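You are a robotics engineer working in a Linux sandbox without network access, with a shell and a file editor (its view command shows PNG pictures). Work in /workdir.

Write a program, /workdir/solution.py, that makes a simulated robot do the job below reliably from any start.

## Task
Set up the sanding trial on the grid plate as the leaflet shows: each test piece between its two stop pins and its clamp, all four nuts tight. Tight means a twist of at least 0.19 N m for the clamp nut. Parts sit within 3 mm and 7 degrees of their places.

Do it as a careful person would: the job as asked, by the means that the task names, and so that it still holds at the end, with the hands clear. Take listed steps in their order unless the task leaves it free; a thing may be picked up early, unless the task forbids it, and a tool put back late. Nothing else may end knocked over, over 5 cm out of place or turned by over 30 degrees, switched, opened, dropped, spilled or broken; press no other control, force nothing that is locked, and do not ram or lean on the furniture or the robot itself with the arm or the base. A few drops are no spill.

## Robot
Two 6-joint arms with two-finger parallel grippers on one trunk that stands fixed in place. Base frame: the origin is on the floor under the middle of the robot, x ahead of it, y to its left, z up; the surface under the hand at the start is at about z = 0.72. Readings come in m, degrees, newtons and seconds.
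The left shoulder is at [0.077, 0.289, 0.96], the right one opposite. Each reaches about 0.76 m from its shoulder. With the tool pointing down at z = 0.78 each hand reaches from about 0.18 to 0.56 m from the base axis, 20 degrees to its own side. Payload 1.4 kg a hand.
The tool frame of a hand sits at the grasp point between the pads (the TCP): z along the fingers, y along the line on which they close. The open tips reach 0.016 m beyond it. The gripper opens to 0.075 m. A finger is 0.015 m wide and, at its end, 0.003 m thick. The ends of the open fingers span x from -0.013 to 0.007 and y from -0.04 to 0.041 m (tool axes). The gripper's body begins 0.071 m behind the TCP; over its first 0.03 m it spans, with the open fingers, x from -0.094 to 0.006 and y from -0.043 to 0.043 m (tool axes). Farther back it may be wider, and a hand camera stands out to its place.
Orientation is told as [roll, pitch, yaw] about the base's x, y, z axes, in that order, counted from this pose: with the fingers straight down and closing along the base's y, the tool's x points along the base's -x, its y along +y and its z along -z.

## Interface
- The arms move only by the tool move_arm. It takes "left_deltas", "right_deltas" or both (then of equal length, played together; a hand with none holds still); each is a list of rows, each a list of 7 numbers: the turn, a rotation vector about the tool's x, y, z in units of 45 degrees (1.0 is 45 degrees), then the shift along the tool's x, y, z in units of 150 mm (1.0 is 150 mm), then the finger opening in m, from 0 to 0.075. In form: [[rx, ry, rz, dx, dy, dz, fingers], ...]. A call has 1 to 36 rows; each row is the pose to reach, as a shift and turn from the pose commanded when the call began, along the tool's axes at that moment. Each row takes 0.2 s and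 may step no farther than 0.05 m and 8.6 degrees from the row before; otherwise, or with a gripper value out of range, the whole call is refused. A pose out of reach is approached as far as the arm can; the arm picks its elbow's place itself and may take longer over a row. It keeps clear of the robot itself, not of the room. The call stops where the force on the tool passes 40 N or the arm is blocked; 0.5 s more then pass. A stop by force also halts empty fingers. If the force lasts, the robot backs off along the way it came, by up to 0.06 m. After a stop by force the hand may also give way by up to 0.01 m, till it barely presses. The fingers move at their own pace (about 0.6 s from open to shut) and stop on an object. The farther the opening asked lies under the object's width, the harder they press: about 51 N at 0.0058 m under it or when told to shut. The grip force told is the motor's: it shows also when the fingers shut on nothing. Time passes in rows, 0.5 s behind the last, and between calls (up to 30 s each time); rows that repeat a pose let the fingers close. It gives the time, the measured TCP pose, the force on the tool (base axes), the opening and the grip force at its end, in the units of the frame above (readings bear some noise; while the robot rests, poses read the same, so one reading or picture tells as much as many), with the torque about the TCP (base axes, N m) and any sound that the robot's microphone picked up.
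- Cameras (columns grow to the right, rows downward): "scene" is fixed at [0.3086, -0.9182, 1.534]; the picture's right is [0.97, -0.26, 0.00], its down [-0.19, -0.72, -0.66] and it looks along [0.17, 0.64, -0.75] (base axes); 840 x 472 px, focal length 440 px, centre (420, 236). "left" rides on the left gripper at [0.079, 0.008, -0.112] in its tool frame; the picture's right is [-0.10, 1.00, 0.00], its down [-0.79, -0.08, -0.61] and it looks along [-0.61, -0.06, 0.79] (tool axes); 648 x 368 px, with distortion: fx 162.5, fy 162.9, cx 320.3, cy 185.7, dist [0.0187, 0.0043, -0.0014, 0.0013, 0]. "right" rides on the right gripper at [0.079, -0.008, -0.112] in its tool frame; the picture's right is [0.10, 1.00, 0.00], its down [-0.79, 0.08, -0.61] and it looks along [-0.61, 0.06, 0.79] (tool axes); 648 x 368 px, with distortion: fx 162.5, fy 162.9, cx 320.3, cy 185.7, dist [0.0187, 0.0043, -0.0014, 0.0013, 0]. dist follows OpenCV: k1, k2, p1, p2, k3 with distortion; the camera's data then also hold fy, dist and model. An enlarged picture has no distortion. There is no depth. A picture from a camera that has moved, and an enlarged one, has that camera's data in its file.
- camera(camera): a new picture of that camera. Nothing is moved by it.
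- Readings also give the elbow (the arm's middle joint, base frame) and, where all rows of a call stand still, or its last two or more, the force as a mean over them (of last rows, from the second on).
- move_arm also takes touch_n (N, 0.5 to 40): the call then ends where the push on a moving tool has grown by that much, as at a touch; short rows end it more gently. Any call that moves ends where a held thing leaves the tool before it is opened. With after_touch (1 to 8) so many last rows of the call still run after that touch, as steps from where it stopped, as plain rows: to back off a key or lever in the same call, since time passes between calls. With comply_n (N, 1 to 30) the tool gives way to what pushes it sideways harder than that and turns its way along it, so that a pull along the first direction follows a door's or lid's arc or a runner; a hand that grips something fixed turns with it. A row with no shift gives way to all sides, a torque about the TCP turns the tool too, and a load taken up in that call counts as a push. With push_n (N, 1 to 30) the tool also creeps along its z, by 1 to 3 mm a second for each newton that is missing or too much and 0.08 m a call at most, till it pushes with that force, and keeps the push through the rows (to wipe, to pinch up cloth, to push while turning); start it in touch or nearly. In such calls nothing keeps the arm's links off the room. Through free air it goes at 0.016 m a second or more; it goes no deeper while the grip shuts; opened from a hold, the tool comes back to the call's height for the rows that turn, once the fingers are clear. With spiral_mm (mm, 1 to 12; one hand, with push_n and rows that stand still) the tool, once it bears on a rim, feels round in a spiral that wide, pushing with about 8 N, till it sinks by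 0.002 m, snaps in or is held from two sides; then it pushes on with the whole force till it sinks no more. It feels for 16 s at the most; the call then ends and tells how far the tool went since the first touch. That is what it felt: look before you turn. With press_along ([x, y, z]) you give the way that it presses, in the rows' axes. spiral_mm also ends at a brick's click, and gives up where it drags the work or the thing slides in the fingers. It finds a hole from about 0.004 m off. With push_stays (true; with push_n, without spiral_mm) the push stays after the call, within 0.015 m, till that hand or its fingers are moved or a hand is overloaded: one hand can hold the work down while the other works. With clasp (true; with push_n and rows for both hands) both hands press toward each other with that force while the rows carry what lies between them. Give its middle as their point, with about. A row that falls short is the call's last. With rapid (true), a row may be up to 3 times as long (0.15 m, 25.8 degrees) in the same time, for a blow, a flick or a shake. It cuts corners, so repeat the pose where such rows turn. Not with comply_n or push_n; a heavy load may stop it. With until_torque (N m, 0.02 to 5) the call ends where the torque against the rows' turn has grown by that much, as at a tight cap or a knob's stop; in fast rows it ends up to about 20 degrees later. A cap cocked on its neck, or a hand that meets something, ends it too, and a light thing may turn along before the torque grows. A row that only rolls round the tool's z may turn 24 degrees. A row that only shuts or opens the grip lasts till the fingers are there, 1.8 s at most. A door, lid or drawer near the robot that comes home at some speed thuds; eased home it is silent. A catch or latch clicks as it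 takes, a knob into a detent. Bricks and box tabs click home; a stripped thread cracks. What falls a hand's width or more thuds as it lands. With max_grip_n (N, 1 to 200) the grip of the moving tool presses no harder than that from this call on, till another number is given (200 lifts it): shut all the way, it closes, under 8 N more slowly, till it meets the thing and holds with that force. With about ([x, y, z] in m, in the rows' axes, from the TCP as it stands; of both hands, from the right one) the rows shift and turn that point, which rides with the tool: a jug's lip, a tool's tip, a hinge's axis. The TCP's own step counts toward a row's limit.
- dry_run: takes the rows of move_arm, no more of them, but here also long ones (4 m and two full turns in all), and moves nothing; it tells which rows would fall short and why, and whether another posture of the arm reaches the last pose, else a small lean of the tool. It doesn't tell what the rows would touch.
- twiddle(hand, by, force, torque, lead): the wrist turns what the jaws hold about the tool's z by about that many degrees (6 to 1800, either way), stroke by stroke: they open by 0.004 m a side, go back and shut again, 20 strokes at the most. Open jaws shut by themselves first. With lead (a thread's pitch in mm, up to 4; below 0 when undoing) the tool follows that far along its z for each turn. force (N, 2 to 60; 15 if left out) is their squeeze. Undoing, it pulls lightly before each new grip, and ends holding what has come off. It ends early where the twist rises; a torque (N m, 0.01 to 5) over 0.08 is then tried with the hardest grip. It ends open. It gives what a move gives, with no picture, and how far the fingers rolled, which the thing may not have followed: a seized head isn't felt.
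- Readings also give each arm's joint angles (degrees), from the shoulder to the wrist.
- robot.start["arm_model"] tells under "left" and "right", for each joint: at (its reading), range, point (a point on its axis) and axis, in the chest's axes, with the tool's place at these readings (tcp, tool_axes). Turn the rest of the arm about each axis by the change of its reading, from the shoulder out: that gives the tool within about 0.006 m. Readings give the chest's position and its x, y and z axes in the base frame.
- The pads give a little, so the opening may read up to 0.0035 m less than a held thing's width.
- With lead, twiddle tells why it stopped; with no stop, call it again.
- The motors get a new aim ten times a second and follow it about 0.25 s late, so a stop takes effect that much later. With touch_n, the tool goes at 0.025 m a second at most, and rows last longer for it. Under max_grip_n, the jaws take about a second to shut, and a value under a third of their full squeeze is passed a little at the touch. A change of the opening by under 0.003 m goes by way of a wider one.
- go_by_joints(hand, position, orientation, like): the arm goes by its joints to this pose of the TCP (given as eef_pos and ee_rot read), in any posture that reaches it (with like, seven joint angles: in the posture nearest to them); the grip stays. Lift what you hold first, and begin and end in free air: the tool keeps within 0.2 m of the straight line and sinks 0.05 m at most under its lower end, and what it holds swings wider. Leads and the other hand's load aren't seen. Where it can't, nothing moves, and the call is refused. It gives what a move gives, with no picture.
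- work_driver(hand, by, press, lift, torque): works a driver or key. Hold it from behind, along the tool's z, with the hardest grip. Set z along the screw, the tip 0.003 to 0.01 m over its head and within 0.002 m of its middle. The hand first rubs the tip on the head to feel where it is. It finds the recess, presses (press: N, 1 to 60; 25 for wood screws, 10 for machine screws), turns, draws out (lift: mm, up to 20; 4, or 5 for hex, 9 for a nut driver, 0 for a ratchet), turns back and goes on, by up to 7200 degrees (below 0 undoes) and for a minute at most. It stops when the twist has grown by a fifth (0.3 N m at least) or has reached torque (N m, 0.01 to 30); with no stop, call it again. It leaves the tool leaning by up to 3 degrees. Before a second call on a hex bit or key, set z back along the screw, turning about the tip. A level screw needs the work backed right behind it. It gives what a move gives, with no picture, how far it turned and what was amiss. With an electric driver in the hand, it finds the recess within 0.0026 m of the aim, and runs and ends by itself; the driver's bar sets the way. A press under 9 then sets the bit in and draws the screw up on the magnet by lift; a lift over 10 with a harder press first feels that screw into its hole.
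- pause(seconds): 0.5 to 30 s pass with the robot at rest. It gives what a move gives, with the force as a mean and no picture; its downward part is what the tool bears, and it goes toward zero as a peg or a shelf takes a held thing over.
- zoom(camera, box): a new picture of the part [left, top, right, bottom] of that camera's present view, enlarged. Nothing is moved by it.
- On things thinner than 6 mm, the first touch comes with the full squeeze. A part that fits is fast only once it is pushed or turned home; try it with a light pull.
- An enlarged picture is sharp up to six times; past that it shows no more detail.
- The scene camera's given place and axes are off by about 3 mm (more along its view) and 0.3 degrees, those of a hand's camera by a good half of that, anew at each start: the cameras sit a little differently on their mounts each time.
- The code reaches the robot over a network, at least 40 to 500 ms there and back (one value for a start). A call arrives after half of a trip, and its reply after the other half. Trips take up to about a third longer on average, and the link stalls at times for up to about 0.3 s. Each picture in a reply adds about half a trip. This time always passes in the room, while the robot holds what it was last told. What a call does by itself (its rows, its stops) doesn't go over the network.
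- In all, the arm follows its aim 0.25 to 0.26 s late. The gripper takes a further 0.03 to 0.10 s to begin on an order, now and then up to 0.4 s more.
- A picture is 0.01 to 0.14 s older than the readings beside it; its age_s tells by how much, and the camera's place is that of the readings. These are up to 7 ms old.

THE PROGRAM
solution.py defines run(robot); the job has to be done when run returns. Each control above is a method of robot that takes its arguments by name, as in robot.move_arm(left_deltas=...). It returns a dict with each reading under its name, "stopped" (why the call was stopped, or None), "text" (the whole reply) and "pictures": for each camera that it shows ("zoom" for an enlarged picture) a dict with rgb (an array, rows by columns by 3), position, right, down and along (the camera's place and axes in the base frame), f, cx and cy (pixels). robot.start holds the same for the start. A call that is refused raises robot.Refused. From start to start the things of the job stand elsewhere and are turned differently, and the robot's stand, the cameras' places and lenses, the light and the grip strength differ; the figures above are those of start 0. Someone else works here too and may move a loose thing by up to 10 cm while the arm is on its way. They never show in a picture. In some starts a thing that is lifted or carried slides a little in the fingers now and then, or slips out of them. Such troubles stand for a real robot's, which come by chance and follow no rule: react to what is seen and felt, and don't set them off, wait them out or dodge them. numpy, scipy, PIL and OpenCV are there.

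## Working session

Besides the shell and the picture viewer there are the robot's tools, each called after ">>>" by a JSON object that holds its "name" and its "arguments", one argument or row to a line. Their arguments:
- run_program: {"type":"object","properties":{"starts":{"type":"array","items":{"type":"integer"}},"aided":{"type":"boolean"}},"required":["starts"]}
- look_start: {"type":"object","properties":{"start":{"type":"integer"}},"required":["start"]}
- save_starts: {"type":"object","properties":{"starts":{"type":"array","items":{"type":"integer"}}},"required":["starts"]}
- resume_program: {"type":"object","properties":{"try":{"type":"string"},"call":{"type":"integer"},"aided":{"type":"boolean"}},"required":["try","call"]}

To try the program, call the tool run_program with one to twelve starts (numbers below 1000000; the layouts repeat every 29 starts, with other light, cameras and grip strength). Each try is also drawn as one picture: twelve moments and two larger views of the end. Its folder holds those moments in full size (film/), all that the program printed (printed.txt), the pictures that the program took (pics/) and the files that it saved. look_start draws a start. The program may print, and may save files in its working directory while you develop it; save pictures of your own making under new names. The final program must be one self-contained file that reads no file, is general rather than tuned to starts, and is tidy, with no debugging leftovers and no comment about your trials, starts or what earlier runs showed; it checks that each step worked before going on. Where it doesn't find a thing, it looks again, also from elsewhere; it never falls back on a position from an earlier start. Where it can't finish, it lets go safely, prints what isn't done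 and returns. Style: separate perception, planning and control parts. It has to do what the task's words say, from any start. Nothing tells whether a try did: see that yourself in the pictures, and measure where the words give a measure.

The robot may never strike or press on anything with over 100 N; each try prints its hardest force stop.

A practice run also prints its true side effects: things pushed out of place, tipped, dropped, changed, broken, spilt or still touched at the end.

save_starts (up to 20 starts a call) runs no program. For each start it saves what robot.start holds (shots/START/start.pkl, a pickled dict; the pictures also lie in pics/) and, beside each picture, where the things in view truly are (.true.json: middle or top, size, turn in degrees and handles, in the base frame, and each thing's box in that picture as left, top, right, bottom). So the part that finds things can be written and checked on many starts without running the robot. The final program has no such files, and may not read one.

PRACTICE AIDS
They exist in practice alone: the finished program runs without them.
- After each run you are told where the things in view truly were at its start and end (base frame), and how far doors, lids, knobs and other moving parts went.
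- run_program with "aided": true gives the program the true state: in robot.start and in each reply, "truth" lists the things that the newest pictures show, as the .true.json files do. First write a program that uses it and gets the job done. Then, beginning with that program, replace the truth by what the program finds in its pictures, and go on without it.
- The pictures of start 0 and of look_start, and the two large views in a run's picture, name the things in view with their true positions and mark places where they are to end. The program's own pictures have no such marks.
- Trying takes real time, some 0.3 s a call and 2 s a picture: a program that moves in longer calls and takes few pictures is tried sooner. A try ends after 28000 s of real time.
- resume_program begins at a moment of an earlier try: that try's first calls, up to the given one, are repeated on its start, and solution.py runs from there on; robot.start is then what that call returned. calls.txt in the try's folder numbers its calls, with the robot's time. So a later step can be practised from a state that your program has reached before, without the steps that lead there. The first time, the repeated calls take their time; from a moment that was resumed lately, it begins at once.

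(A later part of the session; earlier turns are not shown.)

View /workdir/runs/046_start53/film.png

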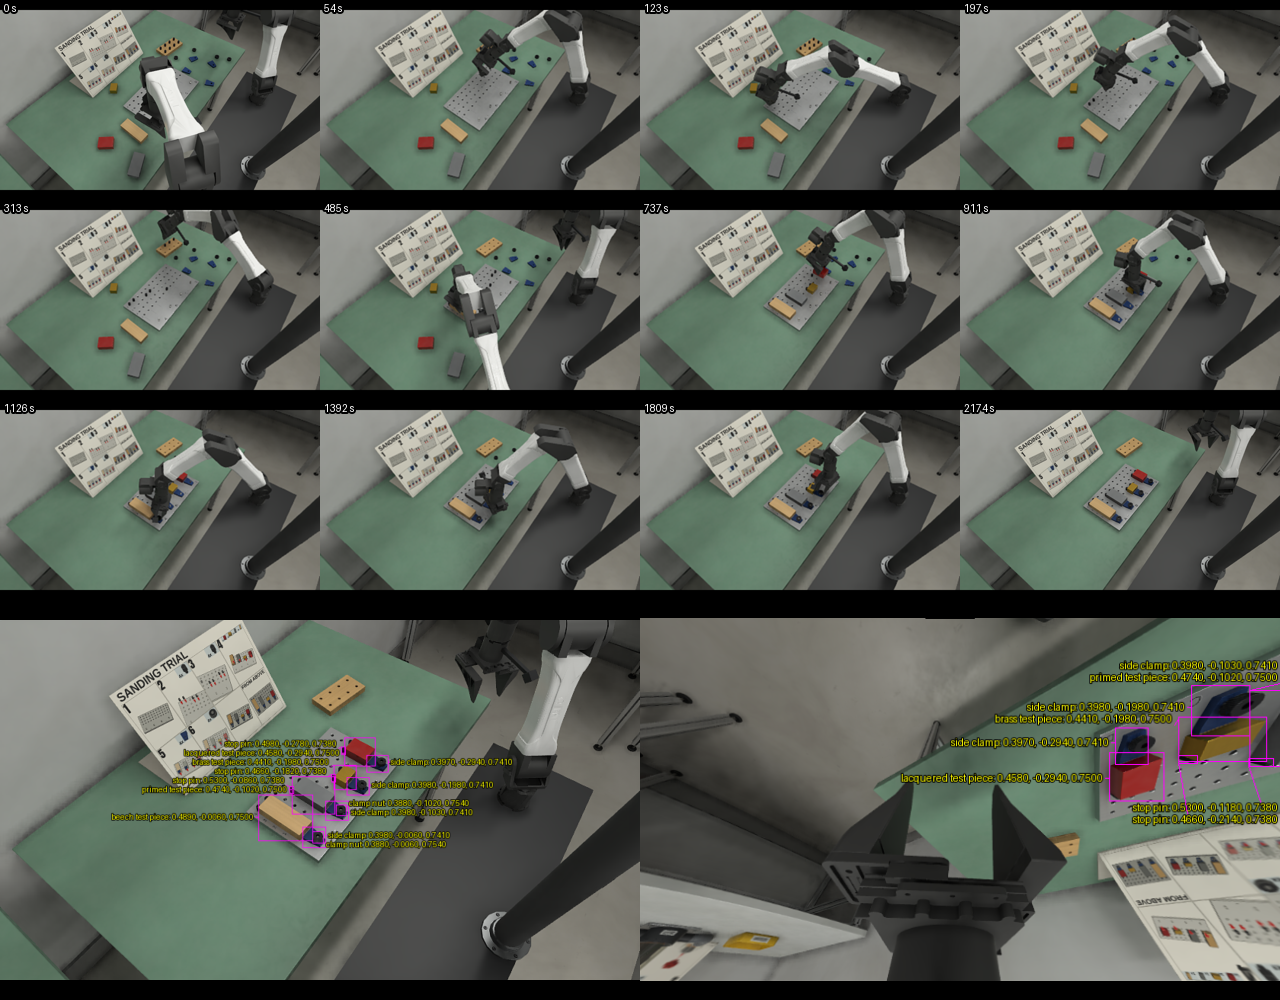

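```bash
cd /workdir; cat src/1_geometry.py src/2_parts.py
```

```text
"""Sets up the sanding trial on the grid plate.

All places are kept in the plate's frame: the origin is the middle hole of row 1, x runs
from the studs to the holes, y to the left and z up from the plate's face. The joint
readings only tell roughly where a hand is, so each hand camera keeps measuring its own
pose against the plate, and every grasp and every fit is lined up by sight.
"""
import contextlib
import copy
import itertools
from dataclasses import dataclass, replace

import cv2
import numpy as np
from scipy.spatial.transform import Rotation

MM = 0.001
DEG = np.pi / 180


# ======================================================================================
# Geometry
# ======================================================================================

def rot(vector):
    return cv2.Rodrigues(np.asarray(vector, float))[0]


def rotvec(matrix):
    return Rotation.from_matrix(matrix[:3, :3]).as_rotvec()


def frame(position=(0, 0, 0), axes=np.eye(3)):
    pose = np.eye(4)
    pose[:3, :3], pose[:3, 3] = axes, position
    return pose


def level(x, y, z, yaw=0.0):
    return frame((x, y, z), rot((0, 0, yaw)))


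def inv(pose):
    return frame(-pose[:3, :3].T @ pose[:3, 3], pose[:3, :3].T)


def apply(pose, points):
    return np.asarray(points, float) @ pose[:3, :3].T + pose[:3, 3]


def shifted(pose, x=0.0, y=0.0, z=0.0):
    return frame((x, y, z)) @ pose


def slid(pose, eye, height):
    """A pose moved along the line of sight to a height."""
    ray = (pose - eye)[:3, 3]
    return shifted(pose, *ray * (height - pose[2, 3]) / ray[2])


def nudge(twist, pivot):
    """The motion that turns by twist[3:] about the pivot and then shifts by twist[:3]."""
    turn = rot(twist[3:6])
    return frame(pivot + twist[:3] - turn @ pivot, turn)


def twist_between(start, end, pivot):
    motion = end @ inv(start)
    return np.r_[apply(motion, pivot) - pivot, rotvec(motion)]


def twist_map(pose, pivot):
    """Turns small motions along and about a pose's own axes into twists about the pivot."""
    axes = pose[:3, :3]
    lever = np.cross(axes.T, pivot - pose[:3, 3]).T
    return np.block([[axes, lever], [np.zeros((3, 3)), axes]])


def distance(a, b):
    return np.linalg.norm(a[:2, 3] - b[:2, 3])


def yaw_of(pose):
    return np.arctan2(-pose[0, 1], pose[1, 1])


def lean_of(pose):
    return np.arccos(np.clip(pose[2, 2], -1, 1))


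def wrap(angle, period=2 * np.pi):
    return (angle + period / 2) % period - period / 2


def tool_axes(yaw, tilt):
    """Fingers down with the camera behind them, tilted tips forward and turned by yaw."""
    return rot((0, 0, yaw)) @ rot((0, -tilt, 0)) @ np.diag([-1.0, 1.0, -1.0])


def prism(outline, bottom, top):
    return np.array([(x, y, z) for z in (bottom, top) for x, y in outline]) * MM


def box(length, width, bottom, top):
    return prism([(i * length / 2, j * width / 2) for i in (-1, 1) for j in (-1, 1)], bottom, top)


def cylinder(diameter, bottom, top):
    turns = np.arange(32) * np.pi / 16
    return prism(np.c_[np.cos(turns), np.sin(turns)] * diameter / 2, bottom, top)


# ======================================================================================
# The parts, and where the leaflet puts them
# ======================================================================================

@dataclass(frozen=True, eq=False)
class Kind:
    """A sort of part: convex solids in its own frame, and how to tell it and to hold it."""
    name: str
    colour: str
    solids: tuple
    symmetry: float = 0.0      # smallest turn that leaves it looking the same; 0 if round
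    holds: tuple = ()          # a point between the pads, the line on which they close and the width, in mm
    mass: float = 0.03
    faces: tuple = ()          # further outlines that show, each with the colour inside it
    leans: tuple = (0,)        # the angles, in degrees, at which it can rest on a level
    top: np.ndarray = None     # the top of a glossy part, which may look unlike its sides

    @property
    def vivid(self):
        return self.colour not in ("black", "grey")

    @property
    def corners(self):
        return np.concatenate(self.solids)

    @property
    def size(self):
        return np.ptp(self.corners, axis=0)

    @property
    def middle(self):
        return self.corners.min(0) + self.size / 2

    def resting(self, axes=np.eye(3)):
        """Its pose when it touches a level, so turned, with its middle over the origin."""
        return frame((*-(axes @ self.middle)[:2], -(self.corners @ axes[2]).min()), axes)

    @property
    def rests(self):
        return [self.resting(rot((0, lean * DEG, 0))) for lean in self.leans]


@dataclass(eq=False)
class Thing:
    kind: Kind
    pose: np.ndarray
    score: float = 1.0         # how well it matched when it was last seen
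    seated: bool = False       # whether its stem is out of sight in a hole
    askew: bool = False        # whether it has fallen so that it leans or lies on something

    @property
    def solids(self):
        return [apply(self.pose, solid) for solid in self.kind.solids[:1 if self.seated else None]]

    @property
    def corners(self):
        return np.concatenate(self.solids)

    @property
    def middle(self):
        return apply(self.pose, self.kind.middle)

    @property
    def upright(self):
        return lean_of(self.pose) < 20 * DEG and not self.askew

    @property
    def needs_righting(self):
        """Whether it has to be laid flat first, since no exact hold on it can be had."""
        return self.askew and self.kind.symmetry > 0

    @property
    def symmetry(self):
        return self.kind.symmetry or (0.0 if abs(self.pose[2, 2]) > 0.94 else 2 * np.pi)

    def turned_from(self, pose):
        return wrap(yaw_of(self.pose) - yaw_of(pose), self.symmetry) if self.symmetry else 0.0


def test_piece(name, colour, length, mass):
    holds = [((0, 0, 13), (0, 1, 0), 50), ((0, 0, 13), (1, 0, 0), length)]
    bevelled = np.r_[box(length, 48.4, 0.8, 27.2), box(length - 1.6, 50, 0.8, 27.2), box(length - 1.6, 48.4, 0, 28)]
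    return Kind(name + " test piece", colour, (bevelled,), np.pi, tuple(hold for hold in holds if hold[2] < 70), mass)


def round_holds(height, width):
    return tuple(((0, 0, height), (np.cos(a), np.sin(a), 0), width) for a in np.arange(0, 180, 15) * DEG)


BEECH = test_piece("beech", "wood", 132, 0.13)
PRIMED = test_piece("primed", "grey", 100, 0.15)
BRASS = test_piece("brass", "yellow", 36, 0.42)
LACQUERED = test_piece("lacquered", "red", 68, 0.1)
PIN = Kind("stop pin", "black", (np.r_[cylinder(12.9, 0, 15.2), cylinder(11.4, 0, 16)],
                                 np.r_[cylinder(7.9, -10, 0), cylinder(4.5, -12, 0)]),
           holds=round_holds(9.5, 13), leans=(90, 0), top=cylinder(12.9, 15.2, 16))
CLAMP_OUTLINE = [(-14.9, -10.8), (23.8, -17.8), (32.6, -17.8), (32.6, 17.8), (23.8, 17.8), (-14.9, 10.8)]
CLAMP = Kind("clamp", "blue", (prism(CLAMP_OUTLINE, 0, 10),), 2 * np.pi,
             (((-7, 0, 6), (0, 1, 0), 27), ((3, 0, 6), (0, 1, 0), 31), ((26, 0, 6), (0, 1, 0), 36),
              ((9.5, 0, 6), (1, 0, 0), 49)), 0.06,
             ((prism(CLAMP_OUTLINE, 10, 10), "blue"), (cylinder(9, 9.4, 9.4), "not blue")))
NUT = Kind("nut", "black", (np.r_[cylinder(25, 4.8, 15), cylinder(23.5, 4.8, 15.6)], cylinder(16, 0, 4.8)),
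           holds=round_holds(9.5, 25), leans=(0, 47, 90), top=cylinder(24.6, 14.8, 15.4))
RACK = Kind("pin rack", "wood", (box(80, 160, 0, 21),), np.pi)
RACK_SEATS = [level(x * MM, y * MM, RACK.size[2]) for x in (-20, 20) for y in (60, 20, -20, -60)]

TABLE_HEIGHT = 0.72
TABLE = -16 * MM
PITCH = 32 * MM
PLATE_NEAR, PLATE_FAR, PLATE_SIDE = -110.2 * MM, 118.2 * MM, 184.4 * MM
PLATE = Kind("grid plate", "steel", (box(228.4, 368.8, -16, 0) + (4 * MM, 0, 0),))
HOLES = np.array([(row * PITCH, column * PITCH, -0.6 * MM) for row in range(4) for column in range(-5, 6)])
LETTERS = np.array([(-98.1, 116.3, 0), (-97.8, 21, 0), (-97.8, -74.6, 0), (-98.1, -171.4, 0)]) * MM
STUD = Kind("stud", "steel", (cylinder(8, 0, 20),))
STUD_X = -77.9 * MM

# Each station's letter, its middle line, the row of its pins and its test piece.
STATIONS = (("A", 4.5 * PITCH, 4, BEECH), ("B", 1.5 * PITCH, 3, PRIMED),
            ("C", -1.5 * PITCH, 1, BRASS), ("D", -4.5 * PITCH, 2, LACQUERED))
PIECES = tuple(piece for *_, piece in STATIONS)
STUD_FEET = np.array([(STUD_X, y, 0) for _, y, _, _ in STATIONS])


@dataclass(frozen=True, eq=False)
class Step:
    letter: str
    kind: Kind
    place: np.ndarray


def leaflet_steps():
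    """All that is to be done, in the leaflet's order."""
    pins, pieces, clamps, nuts = [], [], [], []
    for letter, y, row, piece in STATIONS:
        x = (row - 1) * PITCH
        pins += [Step(letter, PIN, level(x, y + side * PITCH / 2, 0)) for side in (1, -1)]
        pieces.append(Step(letter, piece, level(x - (PIN.size[0] + piece.size[0]) / 2, y, 0)))
        clamps.append(Step(letter, CLAMP, level(STUD_X, y, 0)))
        nuts.append(Step(letter, NUT, level(STUD_X, y, CLAMP.size[2])))
    return pins + pieces + clamps + nuts
```

```bash
cd /workdir; sed -n 1,340p src/3_perception.py
```

```text
# ======================================================================================
# Perception
# ======================================================================================

# Weights on the logarithms of red, green and blue that make a colour stand out; any one of several may do.
CONTRAST = {
    "shade": [(-0.33, -0.34, -0.33)], "black": [(0.2, -1.3, 0.1), (0.1, 0, -1.1), (-0.9, 0, 0)],
    "blue": [(-1, 0, 1)], "not blue": [(1, 0, -1)], "red": [(1, -1, 0)], "yellow": [(0.5, 0.5, -1)],
    "wood": [(1, 0, -1)], "grey": [(1, -2, 1), (-0.4, -0.5, -0.4)], "steel": [(1.5, -1, 0.5)],
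}
FINGER = np.array([(-55, -60, 21), (-13, -28, 7.3), (15.5, -6, 2.3)])     # z, front edge and thickness in mm
CELL = 10 * MM      # the mesh of the map of the table
FLAT = 0.42         # the sine of the steepest line of sight that counts as flat


def finger_solids(opening):
    """Both fingers, each as two convex solids in the tool's frame."""
    solids = []
    for side in (-1, 1):
        cuts = [np.array([(x, side * (opening / 2 / MM + y), z) for x in (6, front) for y in (0, thick)]) * MM
                for z, front, thick in FINGER]
        solids += [np.r_[cuts[0], cuts[1]], np.r_[cuts[1], cuts[2]]]
    return solids


def colour_cast(rgb):
    """The gains that undo a camera's tint, taken from the green of the table."""
    pixels = cv2.GaussianBlur(rgb, (0, 0), 1.5).reshape(-1, 3).astype(np.float32) + 1
    green = pixels[(2 * pixels[:, 1] > 1.12 * (pixels[:, 0] + pixels[:, 2])) & (pixels[:, 1] > pixels[:, 0])
                   & (pixels[:, 1] > 50)]
    if len(green) < 1000:
        return np.ones(3, np.float32)
    return (np.array([0.79, 1.0, 0.87]) / np.median(green / green[:, 1:2], axis=0)).astype(np.float32)


class View:
    """One picture, with the pose of its camera and the part of it that the gripper hides."""

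    def __init__(self, picture, gains):
        self.log = np.log(picture["rgb"].astype(np.float32) * gains + 6)
        self.focal = np.array([picture["f"], picture.get("fy", picture["f"])])
        self.centre = np.array([picture["cx"], picture["cy"]])
        self.lens = picture.get("dist")
        left, _, right = np.linalg.svd(np.stack([picture[k] for k in ("right", "down", "along")], 1))
        self.pose = frame(picture["position"], left @ right)
        self.hidden = np.zeros(self.log.shape[:2], np.uint8)
        self._colours = None

    def pixels(self, points):
        seen = apply(inv(self.pose), points)
        depth = np.maximum(seen[..., 2], 1e-3)
        x, y = seen[..., 0] / depth, seen[..., 1] / depth
        if self.lens is not None:
            k1, k2, p1, p2, k3 = self.lens
            r2 = np.minimum(x * x + y * y, 12)
            gain = 1 + r2 * (k1 + r2 * (k2 + r2 * k3))
            x, y = (x * gain + 2 * p1 * x * y + p2 * (r2 + 2 * x * x),
                    y * gain + 2 * p2 * x * y + p1 * (r2 + 2 * y * y))
        return np.stack([x, y], -1) * self.focal + self.centre - 0.5

    def on_level(self, pixel, height):
        """Where the ray through a pixel meets a level, or None."""
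        flat = (np.asarray(pixel, float) + 0.5 - self.centre) / self.focal
        if self.lens is not None:
            flat = cv2.undistortPoints(flat.reshape(1, 1, 2), np.eye(3), np.asarray(self.lens, float)).ravel()
        ray = self.pose[:3, :3] @ np.r_[flat, 1]
        if ray[2] > -0.15 * np.linalg.norm(ray):
            return None
        return self.pose[:3, 3] + ray * (height - self.pose[2, 3]) / ray[2]

    def scale(self, point):
        """Pixels to a metre at a point."""
        return self.focal[0] / max(apply(inv(self.pose), point)[2], 0.02)

    def covers(self, pixels):
        return ((pixels >= 0) & (pixels <= np.array(self.hidden.shape[::-1]) - 1)).all(-1)

    def sample(self, pixels, colour):
        """A colour's contrasts at a grid of pixels; NaN where the picture shows nothing."""
        grid = np.clip(pixels, -1e4, 1e4).astype(np.float32)
        values = cv2.remap(self.log, grid, None, cv2.INTER_LINEAR) @ np.array(CONTRAST[colour], np.float32).T
        hidden = cv2.remap(self.hidden, grid, None, cv2.INTER_NEAREST)
        return np.where((self.covers(pixels) & (hidden == 0))[..., None], values, np.nan)

    def at(self, points, image):
        """An image's values where a grid of points shows in this picture, and zero where it does not."""
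        pixels = np.clip(self.pixels(points), -1e4, 1e4).astype(np.float32)
        return cv2.remap(np.float32(image * (self.hidden == 0)), pixels, None, cv2.INTER_LINEAR)

    def silhouette(self, solids, origin=(0, 0), shape=None):
        mask = np.zeros(self.hidden.shape if shape is None else shape, np.uint8)
        for solid in solids:
            corners = np.clip(self.pixels(solid) - origin, -5000, 5000)
            cv2.fillConvexPoly(mask, cv2.convexHull(np.round(corners * 16).astype(np.int32)), 1, shift=4)
        return mask

    def hide(self, solids, margin=1.0 * MM):
        width = 2 * int(np.ceil(margin * self.focal[0] / 0.14)) + 1
        self.hidden |= cv2.dilate(self.silhouette(solids), np.ones((width, width), np.uint8))

    def without(self, things):
        """The same picture with these things hidden too."""
        self.colours()
        view = copy.copy(self)
        view.hidden = self.hidden.copy()
        view.hide([solid for thing in things for solid in thing.solids
                   if apply(inv(self.pose), solid)[:, 2].min() > 0.01])
        return view

    def colours(self):
        """A mask of each colour that the job's things have, and of the table's green."""
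        if self._colours is None:
            log = cv2.GaussianBlur(self.log, (0, 0), 0.7)
            red, blue, light = log[..., 0] - log[..., 1], log[..., 2] - log[..., 1], log.mean(-1)
            green = (red + blue < -0.19) & (red < -0.07)
            usual = np.median(light[(self.hidden == 0) & (light > np.percentile(light, 30))])
            yellow = (cv2.dilate(np.uint8((blue < -0.75) & (red < 0.55)), np.ones((5, 5))) > 0) & (blue < -0.5)
            vivid = {"blue": blue - red > 0.38, "red": (red > 0.55) & (blue > -0.4), "yellow": yellow,
                     "wood": (red > 0.1) & (blue < -0.22) & ~yellow}
            plain = ~np.any(list(vivid.values()), axis=0)
            black = (light < usual - 0.72) | (~green & plain & (light < usual - 0.5))
            self._colours = dict(vivid, green=green, black=black & ~vivid["blue"] & ~vivid["red"],
                                 grey=plain & ~green)
        return self._colours


@dataclass
class Marks:
    """Model points, and how far each was seen from its place along a direction in the picture."""
    points: np.ndarray
    pixels: np.ndarray
    normals: np.ndarray
    noise: np.ndarray
    is_edge: np.ndarray
    sought: int = 0

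    @staticmethod
    def join(parts):
        names = ("points", "pixels", "normals", "noise", "is_edge")
        return Marks(*(np.concatenate([getattr(p, n) for p in parts]) for n in names), sum(p.sought for p in parts))


def peak_offset(before, peak, after):
    """Where a parabola through three neighbouring values has its top, counted from the middle one."""
    return 0.5 * (before - after) / (before - 2 * peak + after - 1e-9)


def edge_marks(view, points, normals, colour, reach):
    """Looks along each outward normal for the place where the colour's contrast falls off."""
    if not len(points):
        return Marks(np.zeros((0, 3)), np.zeros((0, 2)), np.zeros((0, 2)), np.zeros(0), np.zeros(0))
    reach = int(np.ceil(reach))
    start = view.pixels(points)
    steps = np.arange(-reach - 2, reach + 3)
    line = start[:, None] + steps[:, None] * normals[:, None]
    along = normals[:, None, ::-1] * (1, -1)
    profile = np.mean([view.sample(line + side * along, colour) for side in (-1, 0, 1)], axis=0)
    drop = (profile[:, :-4] + 2 * profile[:, 1:-3] - 2 * profile[:, 3:-1] - profile[:, 4:]).max(-1) / 3
    visible = np.isfinite(drop[:, reach - 1:reach + 2]).all(1)
    liking = np.nan_to_num(drop, nan=-9) * (1 - 0.4 * (steps[2:-2] / reach) ** 2)
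    best = np.clip(liking.argmax(1), 1, 2 * reach - 1)
    before, peak, after = (drop[np.arange(len(points)), best + k] for k in (-1, 0, 1))
    good = visible & (peak > 0.1) & (peak >= before) & (peak >= after)
    offset = best - reach + peak_offset(before, peak, after)
    count = good.sum()
    noise = (0.45 + 0.06 * reach) * np.sqrt(max(1, count / 80))
    return Marks(points[good], (start + offset[:, None] * normals)[good], normals[good],
                 np.full(count, noise), np.ones(count), visible.sum())


def outline_marks(view, solids, colour, reach):
    """Edge marks along the joint silhouette of convex solids."""
    hulls = []
    for solid in solids:
        pixels = view.pixels(solid)
        hulls.append(cv2.convexHull(pixels.astype(np.float32), returnPoints=False).ravel())
    points, normals = [np.zeros((0, 3))], [np.zeros((0, 2))]
    for solid, hull in zip(solids, hulls):
        corners = np.r_[solid[hull], solid[hull[:1]]]
        lengths = np.linalg.norm(np.diff(view.pixels(corners), axis=0), axis=1) + 1e-9
        ends = np.cumsum(lengths)
        places = np.linspace(0, ends[-1], int(np.clip(ends[-1] / 3, 16, 160)), endpoint=False)
        side = np.searchsorted(ends, places, side="right")
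        run = corners[side + 1] - corners[side]
        found = corners[side + 1] - run * ((ends[side] - places) / lengths[side])[:, None]
        pixels = view.pixels(found)
        tangent = view.pixels(found + 0.01 * run) - pixels
        outward = tangent[:, ::-1] * (1, -1) / (np.linalg.norm(tangent, axis=1)[:, None] + 1e-12)
        free = np.ones(len(found), bool)
        for other, other_hull in zip(solids, hulls):
            if other is not solid:
                contour = view.pixels(other[other_hull]).astype(np.float32)
                free &= [cv2.pointPolygonTest(contour, tuple(p), False) < 0 for p in pixels + 2 * outward]
        points.append(found[free])
        normals.append(outward[free])
    return edge_marks(view, np.concatenate(points), np.concatenate(normals), colour, reach)


def spot_marks(view, points, seen, blur):
    """Marks for points that were found again in both directions."""
    points, seen = np.reshape(points, (-1, 3)), np.reshape(seen, (-1, 3))
    noise = np.array([np.hypot(0.25, blur * view.scale(p)) for p in points])
    return Marks(np.tile(points, (2, 1)), np.tile(view.pixels(seen), (2, 1)), np.repeat(np.eye(2), len(points), 0),
                 np.tile(noise, 2), np.zeros(2 * len(points)))


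def flat_patch(view, pose, centre, half, step):
    """The brightness of a square of the plate's face, as if seen from straight above."""
    line = np.arange(-half, half + 1) * step
    grid = np.stack([*np.meshgrid(line, line, indexing="ij"), np.zeros((len(line),) * 2)], -1)
    return np.exp(-view.sample(view.pixels(apply(pose, centre + grid)), "shade")[..., 0]), grid


def hole_marks(view, pose, reach):
    step, half = 0.5 * MM, 14
    slack = int(np.ceil(reach / step))
    line = np.arange(-half, half + 1) * step
    template = np.clip((np.hypot(*np.meshgrid(line, line)) - 3.7 * MM) / MM, 0, 1).astype(np.float32)
    holes, seen = [], []
    for hole in HOLES[view.covers(view.pixels(apply(pose, HOLES)))]:
        patch, _ = flat_patch(view, pose, hole, half + slack, step)
        if np.isnan(patch[slack:-slack, slack:-slack]).any():
            continue
        face = np.nanmedian(patch)
        match = cv2.matchTemplate(np.fmin(patch, face).astype(np.float32), template, cv2.TM_CCOEFF_NORMED)
        i, j = np.unravel_index(match.argmax(), match.shape)
        if match[i, j] > 0.62 and 0 < i < 2 * slack and 0 < j < 2 * slack:
            peak = peak_offset(*match[i - 1:i + 2, j]), peak_offset(*match[i, j - 1:j + 2])
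            holes.append(hole)
            seen.append(hole + np.array([i + peak[0] - slack, j + peak[1] - slack, 0]) * step)
    return spot_marks(view, apply(pose, np.reshape(holes, (-1, 3))), apply(pose, np.reshape(seen, (-1, 3))),
                      0.15 * MM + 0.03 * reach)


def letter_marks(view, pose):
    letters, seen = [], []
    for letter in LETTERS:
        patch, grid = flat_patch(view, pose, letter, 24, 0.4 * MM)
        if np.isfinite(patch).all():
            ink = np.clip((0.8 - patch / np.median(patch)) / 0.3, 0, 1)
            if 80 < ink.sum() < 700 and ink.sum() - ink[2:-2, 2:-2].sum() < 2:
                letters.append(letter)
                seen.append(letter + np.average(grid.reshape(-1, 3), axis=0, weights=ink.ravel()))
    return spot_marks(view, apply(pose, np.reshape(letters, (-1, 3))), apply(pose, np.reshape(seen, (-1, 3))),
                      0.4 * MM)


def rim_marks(view, pose, reach):
    """Edge marks along the four edges of the plate's face."""
    corners = apply(pose, [(PLATE_NEAR, -PLATE_SIDE, 0), (PLATE_FAR, -PLATE_SIDE, 0),
                           (PLATE_FAR, PLATE_SIDE, 0), (PLATE_NEAR, PLATE_SIDE, 0)])
    runs = np.repeat(np.roll(corners, -1, 0) - corners, 40, 0)
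    points = np.repeat(corners, 40, 0) + runs * np.tile(np.linspace(0.03, 0.97, 40), 4)[:, None]
    tangent = view.pixels(points + 0.002 * runs) - view.pixels(points)
    normals = tangent[:, ::-1] * (-1, 1) / (np.linalg.norm(tangent, axis=1)[:, None] + 1e-12)
    marks = edge_marks(view, points, normals, "steel", max(2, reach * view.scale(pose[:3, 3])))
    marks.noise *= 2
    return marks


@dataclass
class Fit:
    """How a model has to be moved, about a pivot, to match a picture."""
    twist: np.ndarray
    spread: np.ndarray
    edges: float        # share of the visible outline that matches
    spots: int          # holes and letters that match


def fit_model(view, measure, reaches, prior, pivot):
    """Moves a model until the marks from measure(motion, reach) agree with it, within a prior spread."""
    weight = np.zeros((7, 7))
    weight[:6, :6], weight[6, 6] = np.linalg.inv(prior), 1 / 0.4 ** 2
    state = np.zeros(7)             # the twist, and how much wider than life the edges look
    for reach in reaches:
        motion = nudge(state, pivot)
        marks = measure(motion, reach)
        points = apply(inv(motion), marks.points)

        def misses(x):
            gaps = ((view.pixels(apply(nudge(x, pivot), points)) - marks.pixels) * marks.normals).sum(1)
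            return gaps + x[6] * marks.is_edge

        for tolerance in (8, 4, 2, 1.5, 1.5):
            miss = misses(state)
            slopes = np.stack([(misses(state + 1e-5 * e) - miss) / 1e-5 for e in np.eye(7)], 1)
            trust = 1 / (marks.noise ** 2 + (miss / tolerance) ** 2) / (1 + (miss / (3 * tolerance * marks.noise)) ** 2)
            information = slopes.T @ (slopes * trust[:, None]) + weight
            state = state - np.linalg.solve(information, slopes.T @ (trust * miss) + weight @ state)
    allowed = np.where(marks.is_edge, 0.3 * MM * view.scale(pivot), 2 * marks.noise)
    close = np.abs(misses(state)) < np.clip(allowed, 1.5, np.where(marks.is_edge, 2.2, np.inf))
    return Fit(state[:6], np.linalg.inv(information)[:6, :6],
               (close * marks.is_edge).sum() / max(marks.sought, 12), int((close * (1 - marks.is_edge)).sum()) // 2)


def fit_plate(view, things, clamps, prior, pivot):
    """Fits the plate, as far as it shows between the things, and the clamps that sit on its studs."""
    view = view.without([thing for thing in things if thing not in clamps])
    face = view.without(clamps)
    on_studs = [shifted(clamp.pose, *min(STUD_FEET - clamp.pose[:3, 3], key=np.linalg.norm))
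                for clamp in clamps if distance(clamp.pose, view.pose) < 0.2]
    outlines = [apply(pose, solid) for pose in on_studs for solid in (CLAMP.solids[0], CLAMP.faces[0][0])]
    sideways = twist_map(frame(pivot), np.zeros(3))[:2]
    doubt = np.sqrt(np.trace(sideways @ prior @ sideways.T))

    def measure(pose, reach):
        marks = [rim_marks(face, pose, reach)]
        if reach < 13 * MM:
            marks.append(hole_marks(face, pose, reach))
            for solid in outlines:
                marks.append(outline_marks(view, [apply(pose, solid)], "blue", max(2, reach * view.scale(solid[0]))))
                marks[-1].noise *= 3
        if reach < 3 * MM:
            marks.append(letter_marks(face, pose))
        return Marks.join(marks)

    reaches = [r * MM for r in (50, 30, 16) if doubt > r * MM / 3] + [np.clip(4 * doubt, 6 * MM, 12 * MM), 2.5 * MM]
    fits = [fit_model(view, measure, reaches[first:], prior, pivot) for first in range(len(reaches) - 1)]
    return max(fits, key=lambda fit: fit.spots + 10 * fit.edges)


def fit_solids(view, groups, reach, prior, pivot):
    """Fits groups of (solids, colour) that move as one, starting from up to reach off."""
    def measure(motion, pixels):
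        return Marks.join([outline_marks(view, [apply(motion, s) for s in solids], colour, pixels)
                           for solids, colour in groups])

    first = max(4.0, reach * view.scale(groups[0][0][0].mean(0)))
    return fit_model(view, measure, np.geomspace(first, 3, 4), prior, pivot)


def find_plate(view):
    """How well the picture shows the plate, a grey rectangle on green, and its rough pose in the view's frame."""
    step = 6 * MM
    xs, ys = np.arange(0.1, 0.8, step), np.arange(-0.8, 0.5, step)
    height = TABLE_HEIGHT - TABLE
    colours = view.colours()
    votes = view.at(np.stack(np.meshgrid(xs, ys, height, indexing="ij"), -1)[:, :, 0],
                    (colours["grey"] & ~colours["black"]) * 1.0 - colours["green"])
    x, y = np.meshgrid(*[np.arange(-42, 43) * step] * 2, indexing="ij")
```

```bash
cd /workdir; sed -n 341,660p src/3_perception.py
```

```text
    best, pose = 0.0, None
    for yaw in np.arange(-45, 46, 3) * DEG:
        u, v = x * np.cos(yaw) + y * np.sin(yaw), y * np.cos(yaw) - x * np.sin(yaw)
        outside = np.maximum(np.maximum(PLATE_NEAR - u, u - PLATE_FAR), np.abs(v) - PLATE_SIDE)
        inner, ring = outside < 0, (outside > 0) & (outside < 0.02)
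        shape = inner / inner.sum() - ring / ring.sum()
        match = cv2.filter2D(votes, -1, shape.astype(np.float32), borderType=cv2.BORDER_CONSTANT)[xs < 0.6]
        i, j = np.unravel_index(match.argmax(), match.shape)
        if match[i, j] > best:
            best, pose = match[i, j], level(xs[i], ys[j], height, yaw)
    return best, pose


def surface_at(points):
    x, y = points[..., 0], points[..., 1]
    return np.where((PLATE_NEAR < x) & (x < PLATE_FAR) & (np.abs(y) < PLATE_SIDE), 0.0, TABLE)


def colour_mask(view, kind):
    """The pixels that may belong to a kind of part. Glare makes black look grey, which counts off the plate."""
    colours = view.colours()
    if kind is RACK:
        return colours["wood"] | colours["black"]
    if kind.vivid:
        return colours[kind.colour]
    x, y = np.meshgrid(np.linspace(PLATE_NEAR, PLATE_FAR, 9), np.linspace(-PLATE_SIDE, PLATE_SIDE, 13))
    points = np.array([(*spot, z) for spot in zip(x.ravel(), y.ravel()) for z in (TABLE, 0)])
    points = points[apply(inv(view.pose), points)[:, 2] > 0.02]
    on_plate = cv2.dilate(view.silhouette([points] if len(points) else []), np.ones((5, 5), np.uint8)) > 0
    return (colours["black"] & (kind.colour == "black")) | (colours["grey"] & ~on_plate)


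def landing(view, pixel, height):
    """Where the ray through a pixel comes down to a height over the plate, else over the table."""
    spot = view.on_level(pixel, height)
    return spot if spot is None or surface_at(spot) > TABLE else view.on_level(pixel, height + TABLE)


def find_things(view, kind):
    """Everything in a picture that has the colour and the silhouette of an upright part of a kind."""
    rest = kind.resting()
    mask = (colour_mask(view, kind) & (view.hidden == 0)).astype(np.uint8)
    votes = ((2.0 * mask - 1) * (view.hidden == 0)).astype(np.float32)
    solids = [apply(rest, solid) for solid in kind.solids]
    middle = np.concatenate(solids).mean(0)
    count, _, stats, centres = cv2.connectedComponentsWithStats(mask)
    found = []
    for blob in range(1, count):
        spot = landing(view, centres[blob], middle[2]) if stats[blob, 4] >= 12 else None
        if spot is None or np.linalg.norm(spot[:2]) > 0.8:
            continue
        here = []
        for yaw in np.arange(0, max(kind.symmetry, 1e-3), 7.5 * DEG):
            pose = level(*spot, yaw) @ frame(-middle)
            placed = [apply(pose, solid) for solid in solids]
            pixels = view.pixels(np.concatenate(placed))
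            area = cv2.contourArea(cv2.convexHull(pixels.astype(np.float32)))
            if not 0.4 < stats[blob, 4] / max(area, 1) < 4.5 or area > 60000:
                continue
            border = int(max(2, 0.1 * np.sqrt(area)))
            origin = np.floor(pixels.min(0)) - border
            shape = (np.ceil(pixels.max(0)) + border - origin + 1).astype(int)
            inner = view.silhouette(placed, origin, shape[::-1])
            ring = cv2.dilate(inner, np.ones((2 * border + 1,) * 2, np.uint8)) - inner
            template = (0.6 * inner / inner.sum() - 0.4 * ring / ring.sum()).astype(np.float32)
            play = (np.maximum(stats[blob, 2:4] - shape, 0) // 2 + 3 * border).astype(int)
            window = cv2.warpAffine(votes, np.c_[np.eye(2), play - origin], tuple(shape + 2 * play),
                                    flags=cv2.INTER_NEAREST)
            match = cv2.matchTemplate(window, template, cv2.TM_CCORR)
            for i, j in np.argwhere((match > 0.55) & (match == cv2.dilate(match, np.ones((9, 9))))):
                moved = view.on_level(centres[blob] + (j, i) - play, spot[2])
                if moved is not None:
                    here.append(Thing(kind, shifted(pose, *(moved - spot)) @ rest, float(match[i, j])))
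        found += here
    return distinct(found)


def same_place(a, b):
    return np.linalg.norm((a.middle - b.middle)[:2]) < 0.65 * a.kind.size[:2].min()


def distinct(things):
    """The best of the things that stand in the same place."""
    kept = []
    for thing in sorted(things, key=lambda t: -t.score):
        if not any(same_place(thing, other) for other in kept):
            kept.append(thing)
    return kept


def colour_share(view, thing):
    """How much of a thing's silhouette has its colour; None if the picture shows too little of it."""
    blends_in = thing.kind.colour == "grey" and surface_at(thing.corners).max() > TABLE
    if blends_in or not view.covers(view.pixels(thing.corners)).all():
        return None
    inside = view.silhouette(thing.solids[:1]) > 0
    shown = inside & (view.hidden == 0)
    if shown.sum() < max(20, 0.6 * inside.sum()):
        return None
    return colour_mask(view, thing.kind)[shown].mean()


def steepness(view, thing, up=None):
    """The sine of the angle at which a picture looks down on a thing: on its top, unless another way is up."""
    sight = view.pose[:3, 3] - thing.middle
    return sight @ (up or thing.pose[:3, 2]) / np.linalg.norm(sight)


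def refine(view, thing, spread, reach, axes=np.eye(3)):
    """A thing fitted to its outline in a picture; spread holds its doubt in mm and degrees along the axes.

    Seen flatly, a pin's top glares, so it is left out. Seen steeply, a nut's sides may mirror what lies
    around, so its top alone is tried too.
    """
    if thing.kind is PIN and thing.upright and steepness(view, thing) < FLAT:
        view = view.without([])
        view.hide([apply(thing.pose, PIN.top)])
    turn = np.kron(np.eye(2), axes)
    prior = turn @ np.diag((np.array(spread) * np.repeat([MM, DEG], 3)) ** 2) @ turn.T
    outlines = [thing.solids] + [thing.solids[:1]] * (thing.kind is PIN and not thing.seated)
    faces = [([apply(thing.pose, face)], colour) for face, colour in thing.kind.faces if steepness(view, thing) > 0.25]
    fit = fit_solids(view, [(solids, thing.kind.colour) for solids in outlines] + faces, reach, prior, thing.middle)
    if thing.kind is NUT and steepness(view, thing) > 0.7 and fit.edges < 0.7:
        top = fit_solids(view, [([apply(thing.pose, NUT.top)], NUT.colour)], reach, prior, thing.middle)
        fit = top if top.edges > fit.edges + 0.15 else fit
    return replace(thing, pose=nudge(fit.twist, thing.middle) @ thing.pose, score=fit.edges)


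def refine_resting(view, thing, doubt):
    """A thing fitted as it rests on a level, with its doubt in mm away from the camera, sideways and up."""
    lean, turn = 2 if thing.askew else 0.1, 8 if thing.symmetry else 0.01
    x, y, _ = thing.middle - view.pose[:3, 3]
    return refine(view, thing, (*doubt, lean, lean, turn), doubt[1] * MM, rot((0, 0, np.arctan2(y, x))))


class Search:
    """Looks in several pictures at once for a thing that may lie anyhow."""
    COMPASS = np.array([np.cos(np.arange(24) * 15 * DEG), np.sin(np.arange(24) * 15 * DEG)])

    def __init__(self, views, kind, known):
        self.kind, self.corners = kind, kind.corners[::1 + len(kind.corners) // 90]
        self.random = np.random.default_rng(0)
        alike = [thing for thing in known if thing.kind.colour == kind.colour or not (thing.kind.vivid or kind.vivid)]
        self.views = []
        for view in views:
            mask = view.colours()["grey"] if kind.colour == "grey" else colour_mask(view, kind)
            if kind.vivid:
                tinged = cv2.GaussianBlur(view.log, (0, 0), 0.7) @ CONTRAST[kind.colour][0] > 0.35
                mask = mask | (tinged & (view.without(known).hidden == 0))
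            self.views.append((view.without(alike), np.float32(mask)))

    def _corners_at(self, poses):
        return self.corners @ poses[:, :3, :3].swapaxes(1, 2) + poses[:, None, :3, 3]

    def scores(self, poses, gap=2.0):
        """How much of the outline at each pose has the thing's colour a gap of pixels inside, and another outside."""
        matched, shown = 0.0, 0.3
        for view, mask in self.views:
            pixels = view.pixels(self._corners_at(poses))
            hull = np.take_along_axis(pixels, (pixels @ self.COMPASS).argmax(1)[..., None], 1)
            runs = np.repeat(np.roll(hull, -1, 1) - hull, 4, 1)
            lengths = np.linalg.norm(runs, axis=-1) + 1e-9
            points = np.repeat(hull, 4, 1) + runs * np.tile([0.1, 0.37, 0.63, 0.9], 24)[:, None]
            outward = gap * runs[..., ::-1] * (1, -1) / lengths[..., None]
            inner, outer = (np.float32(np.clip(points + side * outward, -1e4, 1e4)) for side in (-1, 1))
            drop = (view.sample(inner, self.kind.colour) - view.sample(outer, self.kind.colour)).max(-1)
            inside, outside = (cv2.remap(mask, grid, None, cv2.INTER_LINEAR) for grid in (inner, outer))
            edge = np.clip(np.nan_to_num(drop) / 0.3, 0, 1) * (1 - 0.7 * outside * self.kind.vivid)
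            weights = np.isfinite(drop) * lengths / lengths.sum(1, keepdims=True)
            matched, shown = matched + (weights * inside * (0.25 + 0.75 * edge)).sum(1), shown + weights.sum(1)
        return matched / shown * (poses[:, 2, 2] > -0.1)

    def _shaken(self, poses, size, askew):
        """The poses moved at random, and then set on the table or the plate or, if askew, kept from sinking in."""
        twists = self.random.normal(size=(len(poses), 6)) * self.random.uniform(0, size, (len(poses), 1))
        twists *= (1, 1, askew, askew, askew, 1)
        turns = Rotation.from_rotvec(3 * twists[:, 3:] / self.kind.size.max()).as_matrix()
        middles = poses[:, :3, :3] @ self.kind.middle + poses[:, :3, 3] + twists[:, :3]
        poses = poses.copy()
        poses[:, :3, :3] = turns @ poses[:, :3, :3]
        poses[:, :3, 3] = middles - poses[:, :3, :3] @ self.kind.middle
        corners = self._corners_at(poses)
        sunk = ((surface_at(corners) if askew else surface_at(middles[:, None])) - corners[..., 2]).max(1)
        poses[:, 2, 3] += np.maximum(sunk - 2 * MM, 0) if askew else sunk
        return poses

    def _climb(self, poses, askew):
        poses = self._shaken(poses, 5 * MM, askew)
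        scores = self.scores(poses)
        for count, size in zip(np.geomspace(200, 4, 40).astype(int), np.geomspace(12 * MM, 1.5 * MM, 40)):
            poses = poses[np.argsort(-scores)[:count]]
            young = self._shaken(np.repeat(poses, 1000 // count, 0), size, askew)
            family = np.concatenate([poses[:, None], young.reshape(count, -1, 4, 4)], 1)
            merits = self.scores(family.reshape(-1, 4, 4), np.clip(size / (3 * MM), 1, 2.5)).reshape(count, -1)
            poses, scores = family[np.arange(count), merits.argmax(1)], merits.max(1)
        best = poses[scores.argmax()]
        return Thing(self.kind, best, float(self.scores(best[None])[0]), askew=askew)

    def over(self, spots):
        """The likeliest thing near these spots that rests on a level, and the likeliest that lies askew."""
        points = spots[:, None] + np.array([0, 0, 0.015]) * np.arange(0.5, 4)[:, None]
        coloured = np.sum([view.at(points, mask) for view, mask in self.views], 0)
        points = points[coloured > max(0.5, 0.6 * coloured.max())]
        if not len(points):
            return []
        starts = np.tile(np.eye(4), (2, 8000, 1, 1))
        yaws = Rotation.from_rotvec(self.random.uniform(0, 2 * np.pi, (8000, 1)) * (0, 0, 1)).as_matrix()
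        starts[..., :3, :3] = yaws @ self.random.choice(self.kind.rests, 8000)[:, :3, :3]
        starts[1, ::2, :3, :3] = Rotation.random(4000, self.random).as_matrix()
        starts[..., :3, 3] = self.random.choice(points, 8000) - starts[..., :3, :3] @ self.kind.middle
        return [self._climb(starts[0], False), self._climb(starts[1], True)]


class Bench:
    """What is known to lie where."""

    def __init__(self):
        self.plate = Thing(PLATE, np.eye(4))
        self.studs = [Thing(STUD, frame(foot)) for foot in STUD_FEET]
        self.placed, self.loose = [], []
        self.spots = np.stack(np.meshgrid(np.arange(-0.3, 0.4, CELL), np.arange(-0.6, 0.6, CELL), TABLE), -1)[:, :, 0]
        self.bare = np.zeros(self.spots.shape[:2], bool)  # the spots where the table itself has been seen
        self.covered = self.bare.copy()                   # those where something else has been seen

    def of_kind(self, kind):
        return [thing for thing in self.loose if thing.kind is kind]

    def around(self, thing=None):
        return [other for other in [self.plate] + self.studs + self.placed + self.loose if other is not thing]

    def leaflet_height(self, points):
        """How high the leaflet is at these points: it is what rises, leaning back, behind the plate."""
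        board = np.uint8(self.covered & ~self.bare & (self.spots[..., 0] > PLATE_FAR + 0.03))
        heights = TABLE + 1.7 * CELL * np.cumsum(cv2.morphologyEx(board, cv2.MORPH_OPEN, np.ones((21, 5))), axis=1)
        column, row = np.moveaxis(np.round((points - self.spots[0, 0])[..., :2] / CELL).astype(int), -1, 0)
        return heights[np.clip(row, 0, heights.shape[0] - 1), np.clip(column, 0, heights.shape[1] - 1)]

    def on_table(self, thing):
        """Whether a thing lies on the plate or amid bare table, unlike a drawing on the leaflet."""
        near = np.linalg.norm((self.spots - thing.middle)[..., :2], axis=-1) < thing.kind.size.max() / 2 + 0.06
        return surface_at(thing.middle) > TABLE or self.bare[near].sum() > 0.15 * near.sum()

    def clear_view(self, view, thing):
        """The view without the things that may cover a thing or run together with it."""
        eye = view.pose[:3, 3]

        def disturbs(other):
            if other.kind is RACK or other.kind is thing.kind and same_place(thing, other):
                return False
            nearer = np.linalg.norm(other.middle - eye) < np.linalg.norm(thing.middle - eye)
            return other.corners[:, 2].max() > thing.middle[2] and (nearer or other.kind.colour == thing.kind.colour)

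        return view.without(filter(disturbs, self.studs + self.placed + self.loose))

    def notice(self, view, kinds):
        """Brings the list of loose things up to date with a wide picture."""
        eye = view.pose[:3, 3]
        sight = 0.12 + 0.9 * (eye[2] - TABLE)

        def near(thing):
            return distance(view.pose, thing.pose) < sight

        votes = view.at(self.spots, np.where(view.colours()["green"], 1, -1))
        ranges = np.linalg.norm((self.spots - eye)[..., :2], axis=-1)
        self.bare |= (votes > 0.5) & (ranges < 1.3 * sight)
        self.covered |= (votes < -0.5) & (ranges < 1.6 * sight)
        for thing in [t for t in self.loose if near(t)]:
            share = colour_share(self.clear_view(view, thing), thing)
            if share is not None and share < 0.35:
                self.loose.remove(thing)
        for kind in kinds:
            for thing in filter(near, self._sightings(view, kind)):
                is_placed = any(other.kind is kind and same_place(thing, other) for other in self.placed)
                if is_placed or not self.on_table(thing):
                    continue
                clear = self.clear_view(view, thing)
                thing = max((refine_resting(clear, thing, (reach, reach, 0.3)) for reach in (5, 18)[:1 + (kind is RACK)]),
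                            key=lambda fitted: fitted.score)
                if thing.score > (0.6 if kind.vivid else 0.72):
                    self._enter(thing)

    def search(self, views, kind, point, radius):
        """A thing of a kind that is not yet known, however it lies near a point, or None."""
        near = np.linalg.norm((self.spots - point)[..., :2], axis=-1) < radius
        open_ground = cv2.dilate(np.uint8(self.bare), np.ones((7, 7))) | (surface_at(self.spots) > TABLE)
        found = Search(views, kind, self.studs + self.placed + self.loose).over(self.spots[near & (open_ground > 0)])
        dbg("   search", kind.name, *[x for t in found for x in (np.round(t.middle / MM), round(lean_of(t.pose) / DEG), round(t.score, 2))])
        least = (0.63 if kind.vivid else 0.7) * len(views) / (len(views) + 0.3)
        found = [thing for thing in found if thing.score > least and self.on_table(thing)]
        return max(found, key=lambda thing: thing.score - 0.06 * thing.askew, default=None)

    def _sightings(self, view, kind):
        if kind is not PIN:
            return find_things(view.without(self.placed), kind)
        seated = [Thing(PIN, rack.pose @ seat, seated=True) for rack in self.of_kind(RACK) for seat in RACK_SEATS]
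        return [pin for pin in seated if (colour_share(view, pin) or 0) > 0.7]

    def _enter(self, thing):
        """Updates the known thing in that place, or lets the sighting take the place of weaker ones."""
        rivals = [other for other in self.loose if (same_place(thing, other) or same_place(other, thing))
                  and {thing.kind, other.kind} != {PIN, RACK}]
        known = [other for other in rivals if other.kind is thing.kind]
        if not all(other.upright for other in rivals):
            return
        if known:
            old = known[0]
            spare = yaw_of(thing.pose) - yaw_of(old.pose) - thing.turned_from(old.pose)
            old.pose = nudge(np.r_[np.zeros(5), -spare], thing.middle) @ thing.pose
            old.score, old.seated = thing.score, thing.seated
        elif all((other.kind.vivid, other.score) < (thing.kind.vivid, thing.score) for other in rivals):
            self.loose = [other for other in self.loose if other not in rivals]
            self.loose.append(thing)
```

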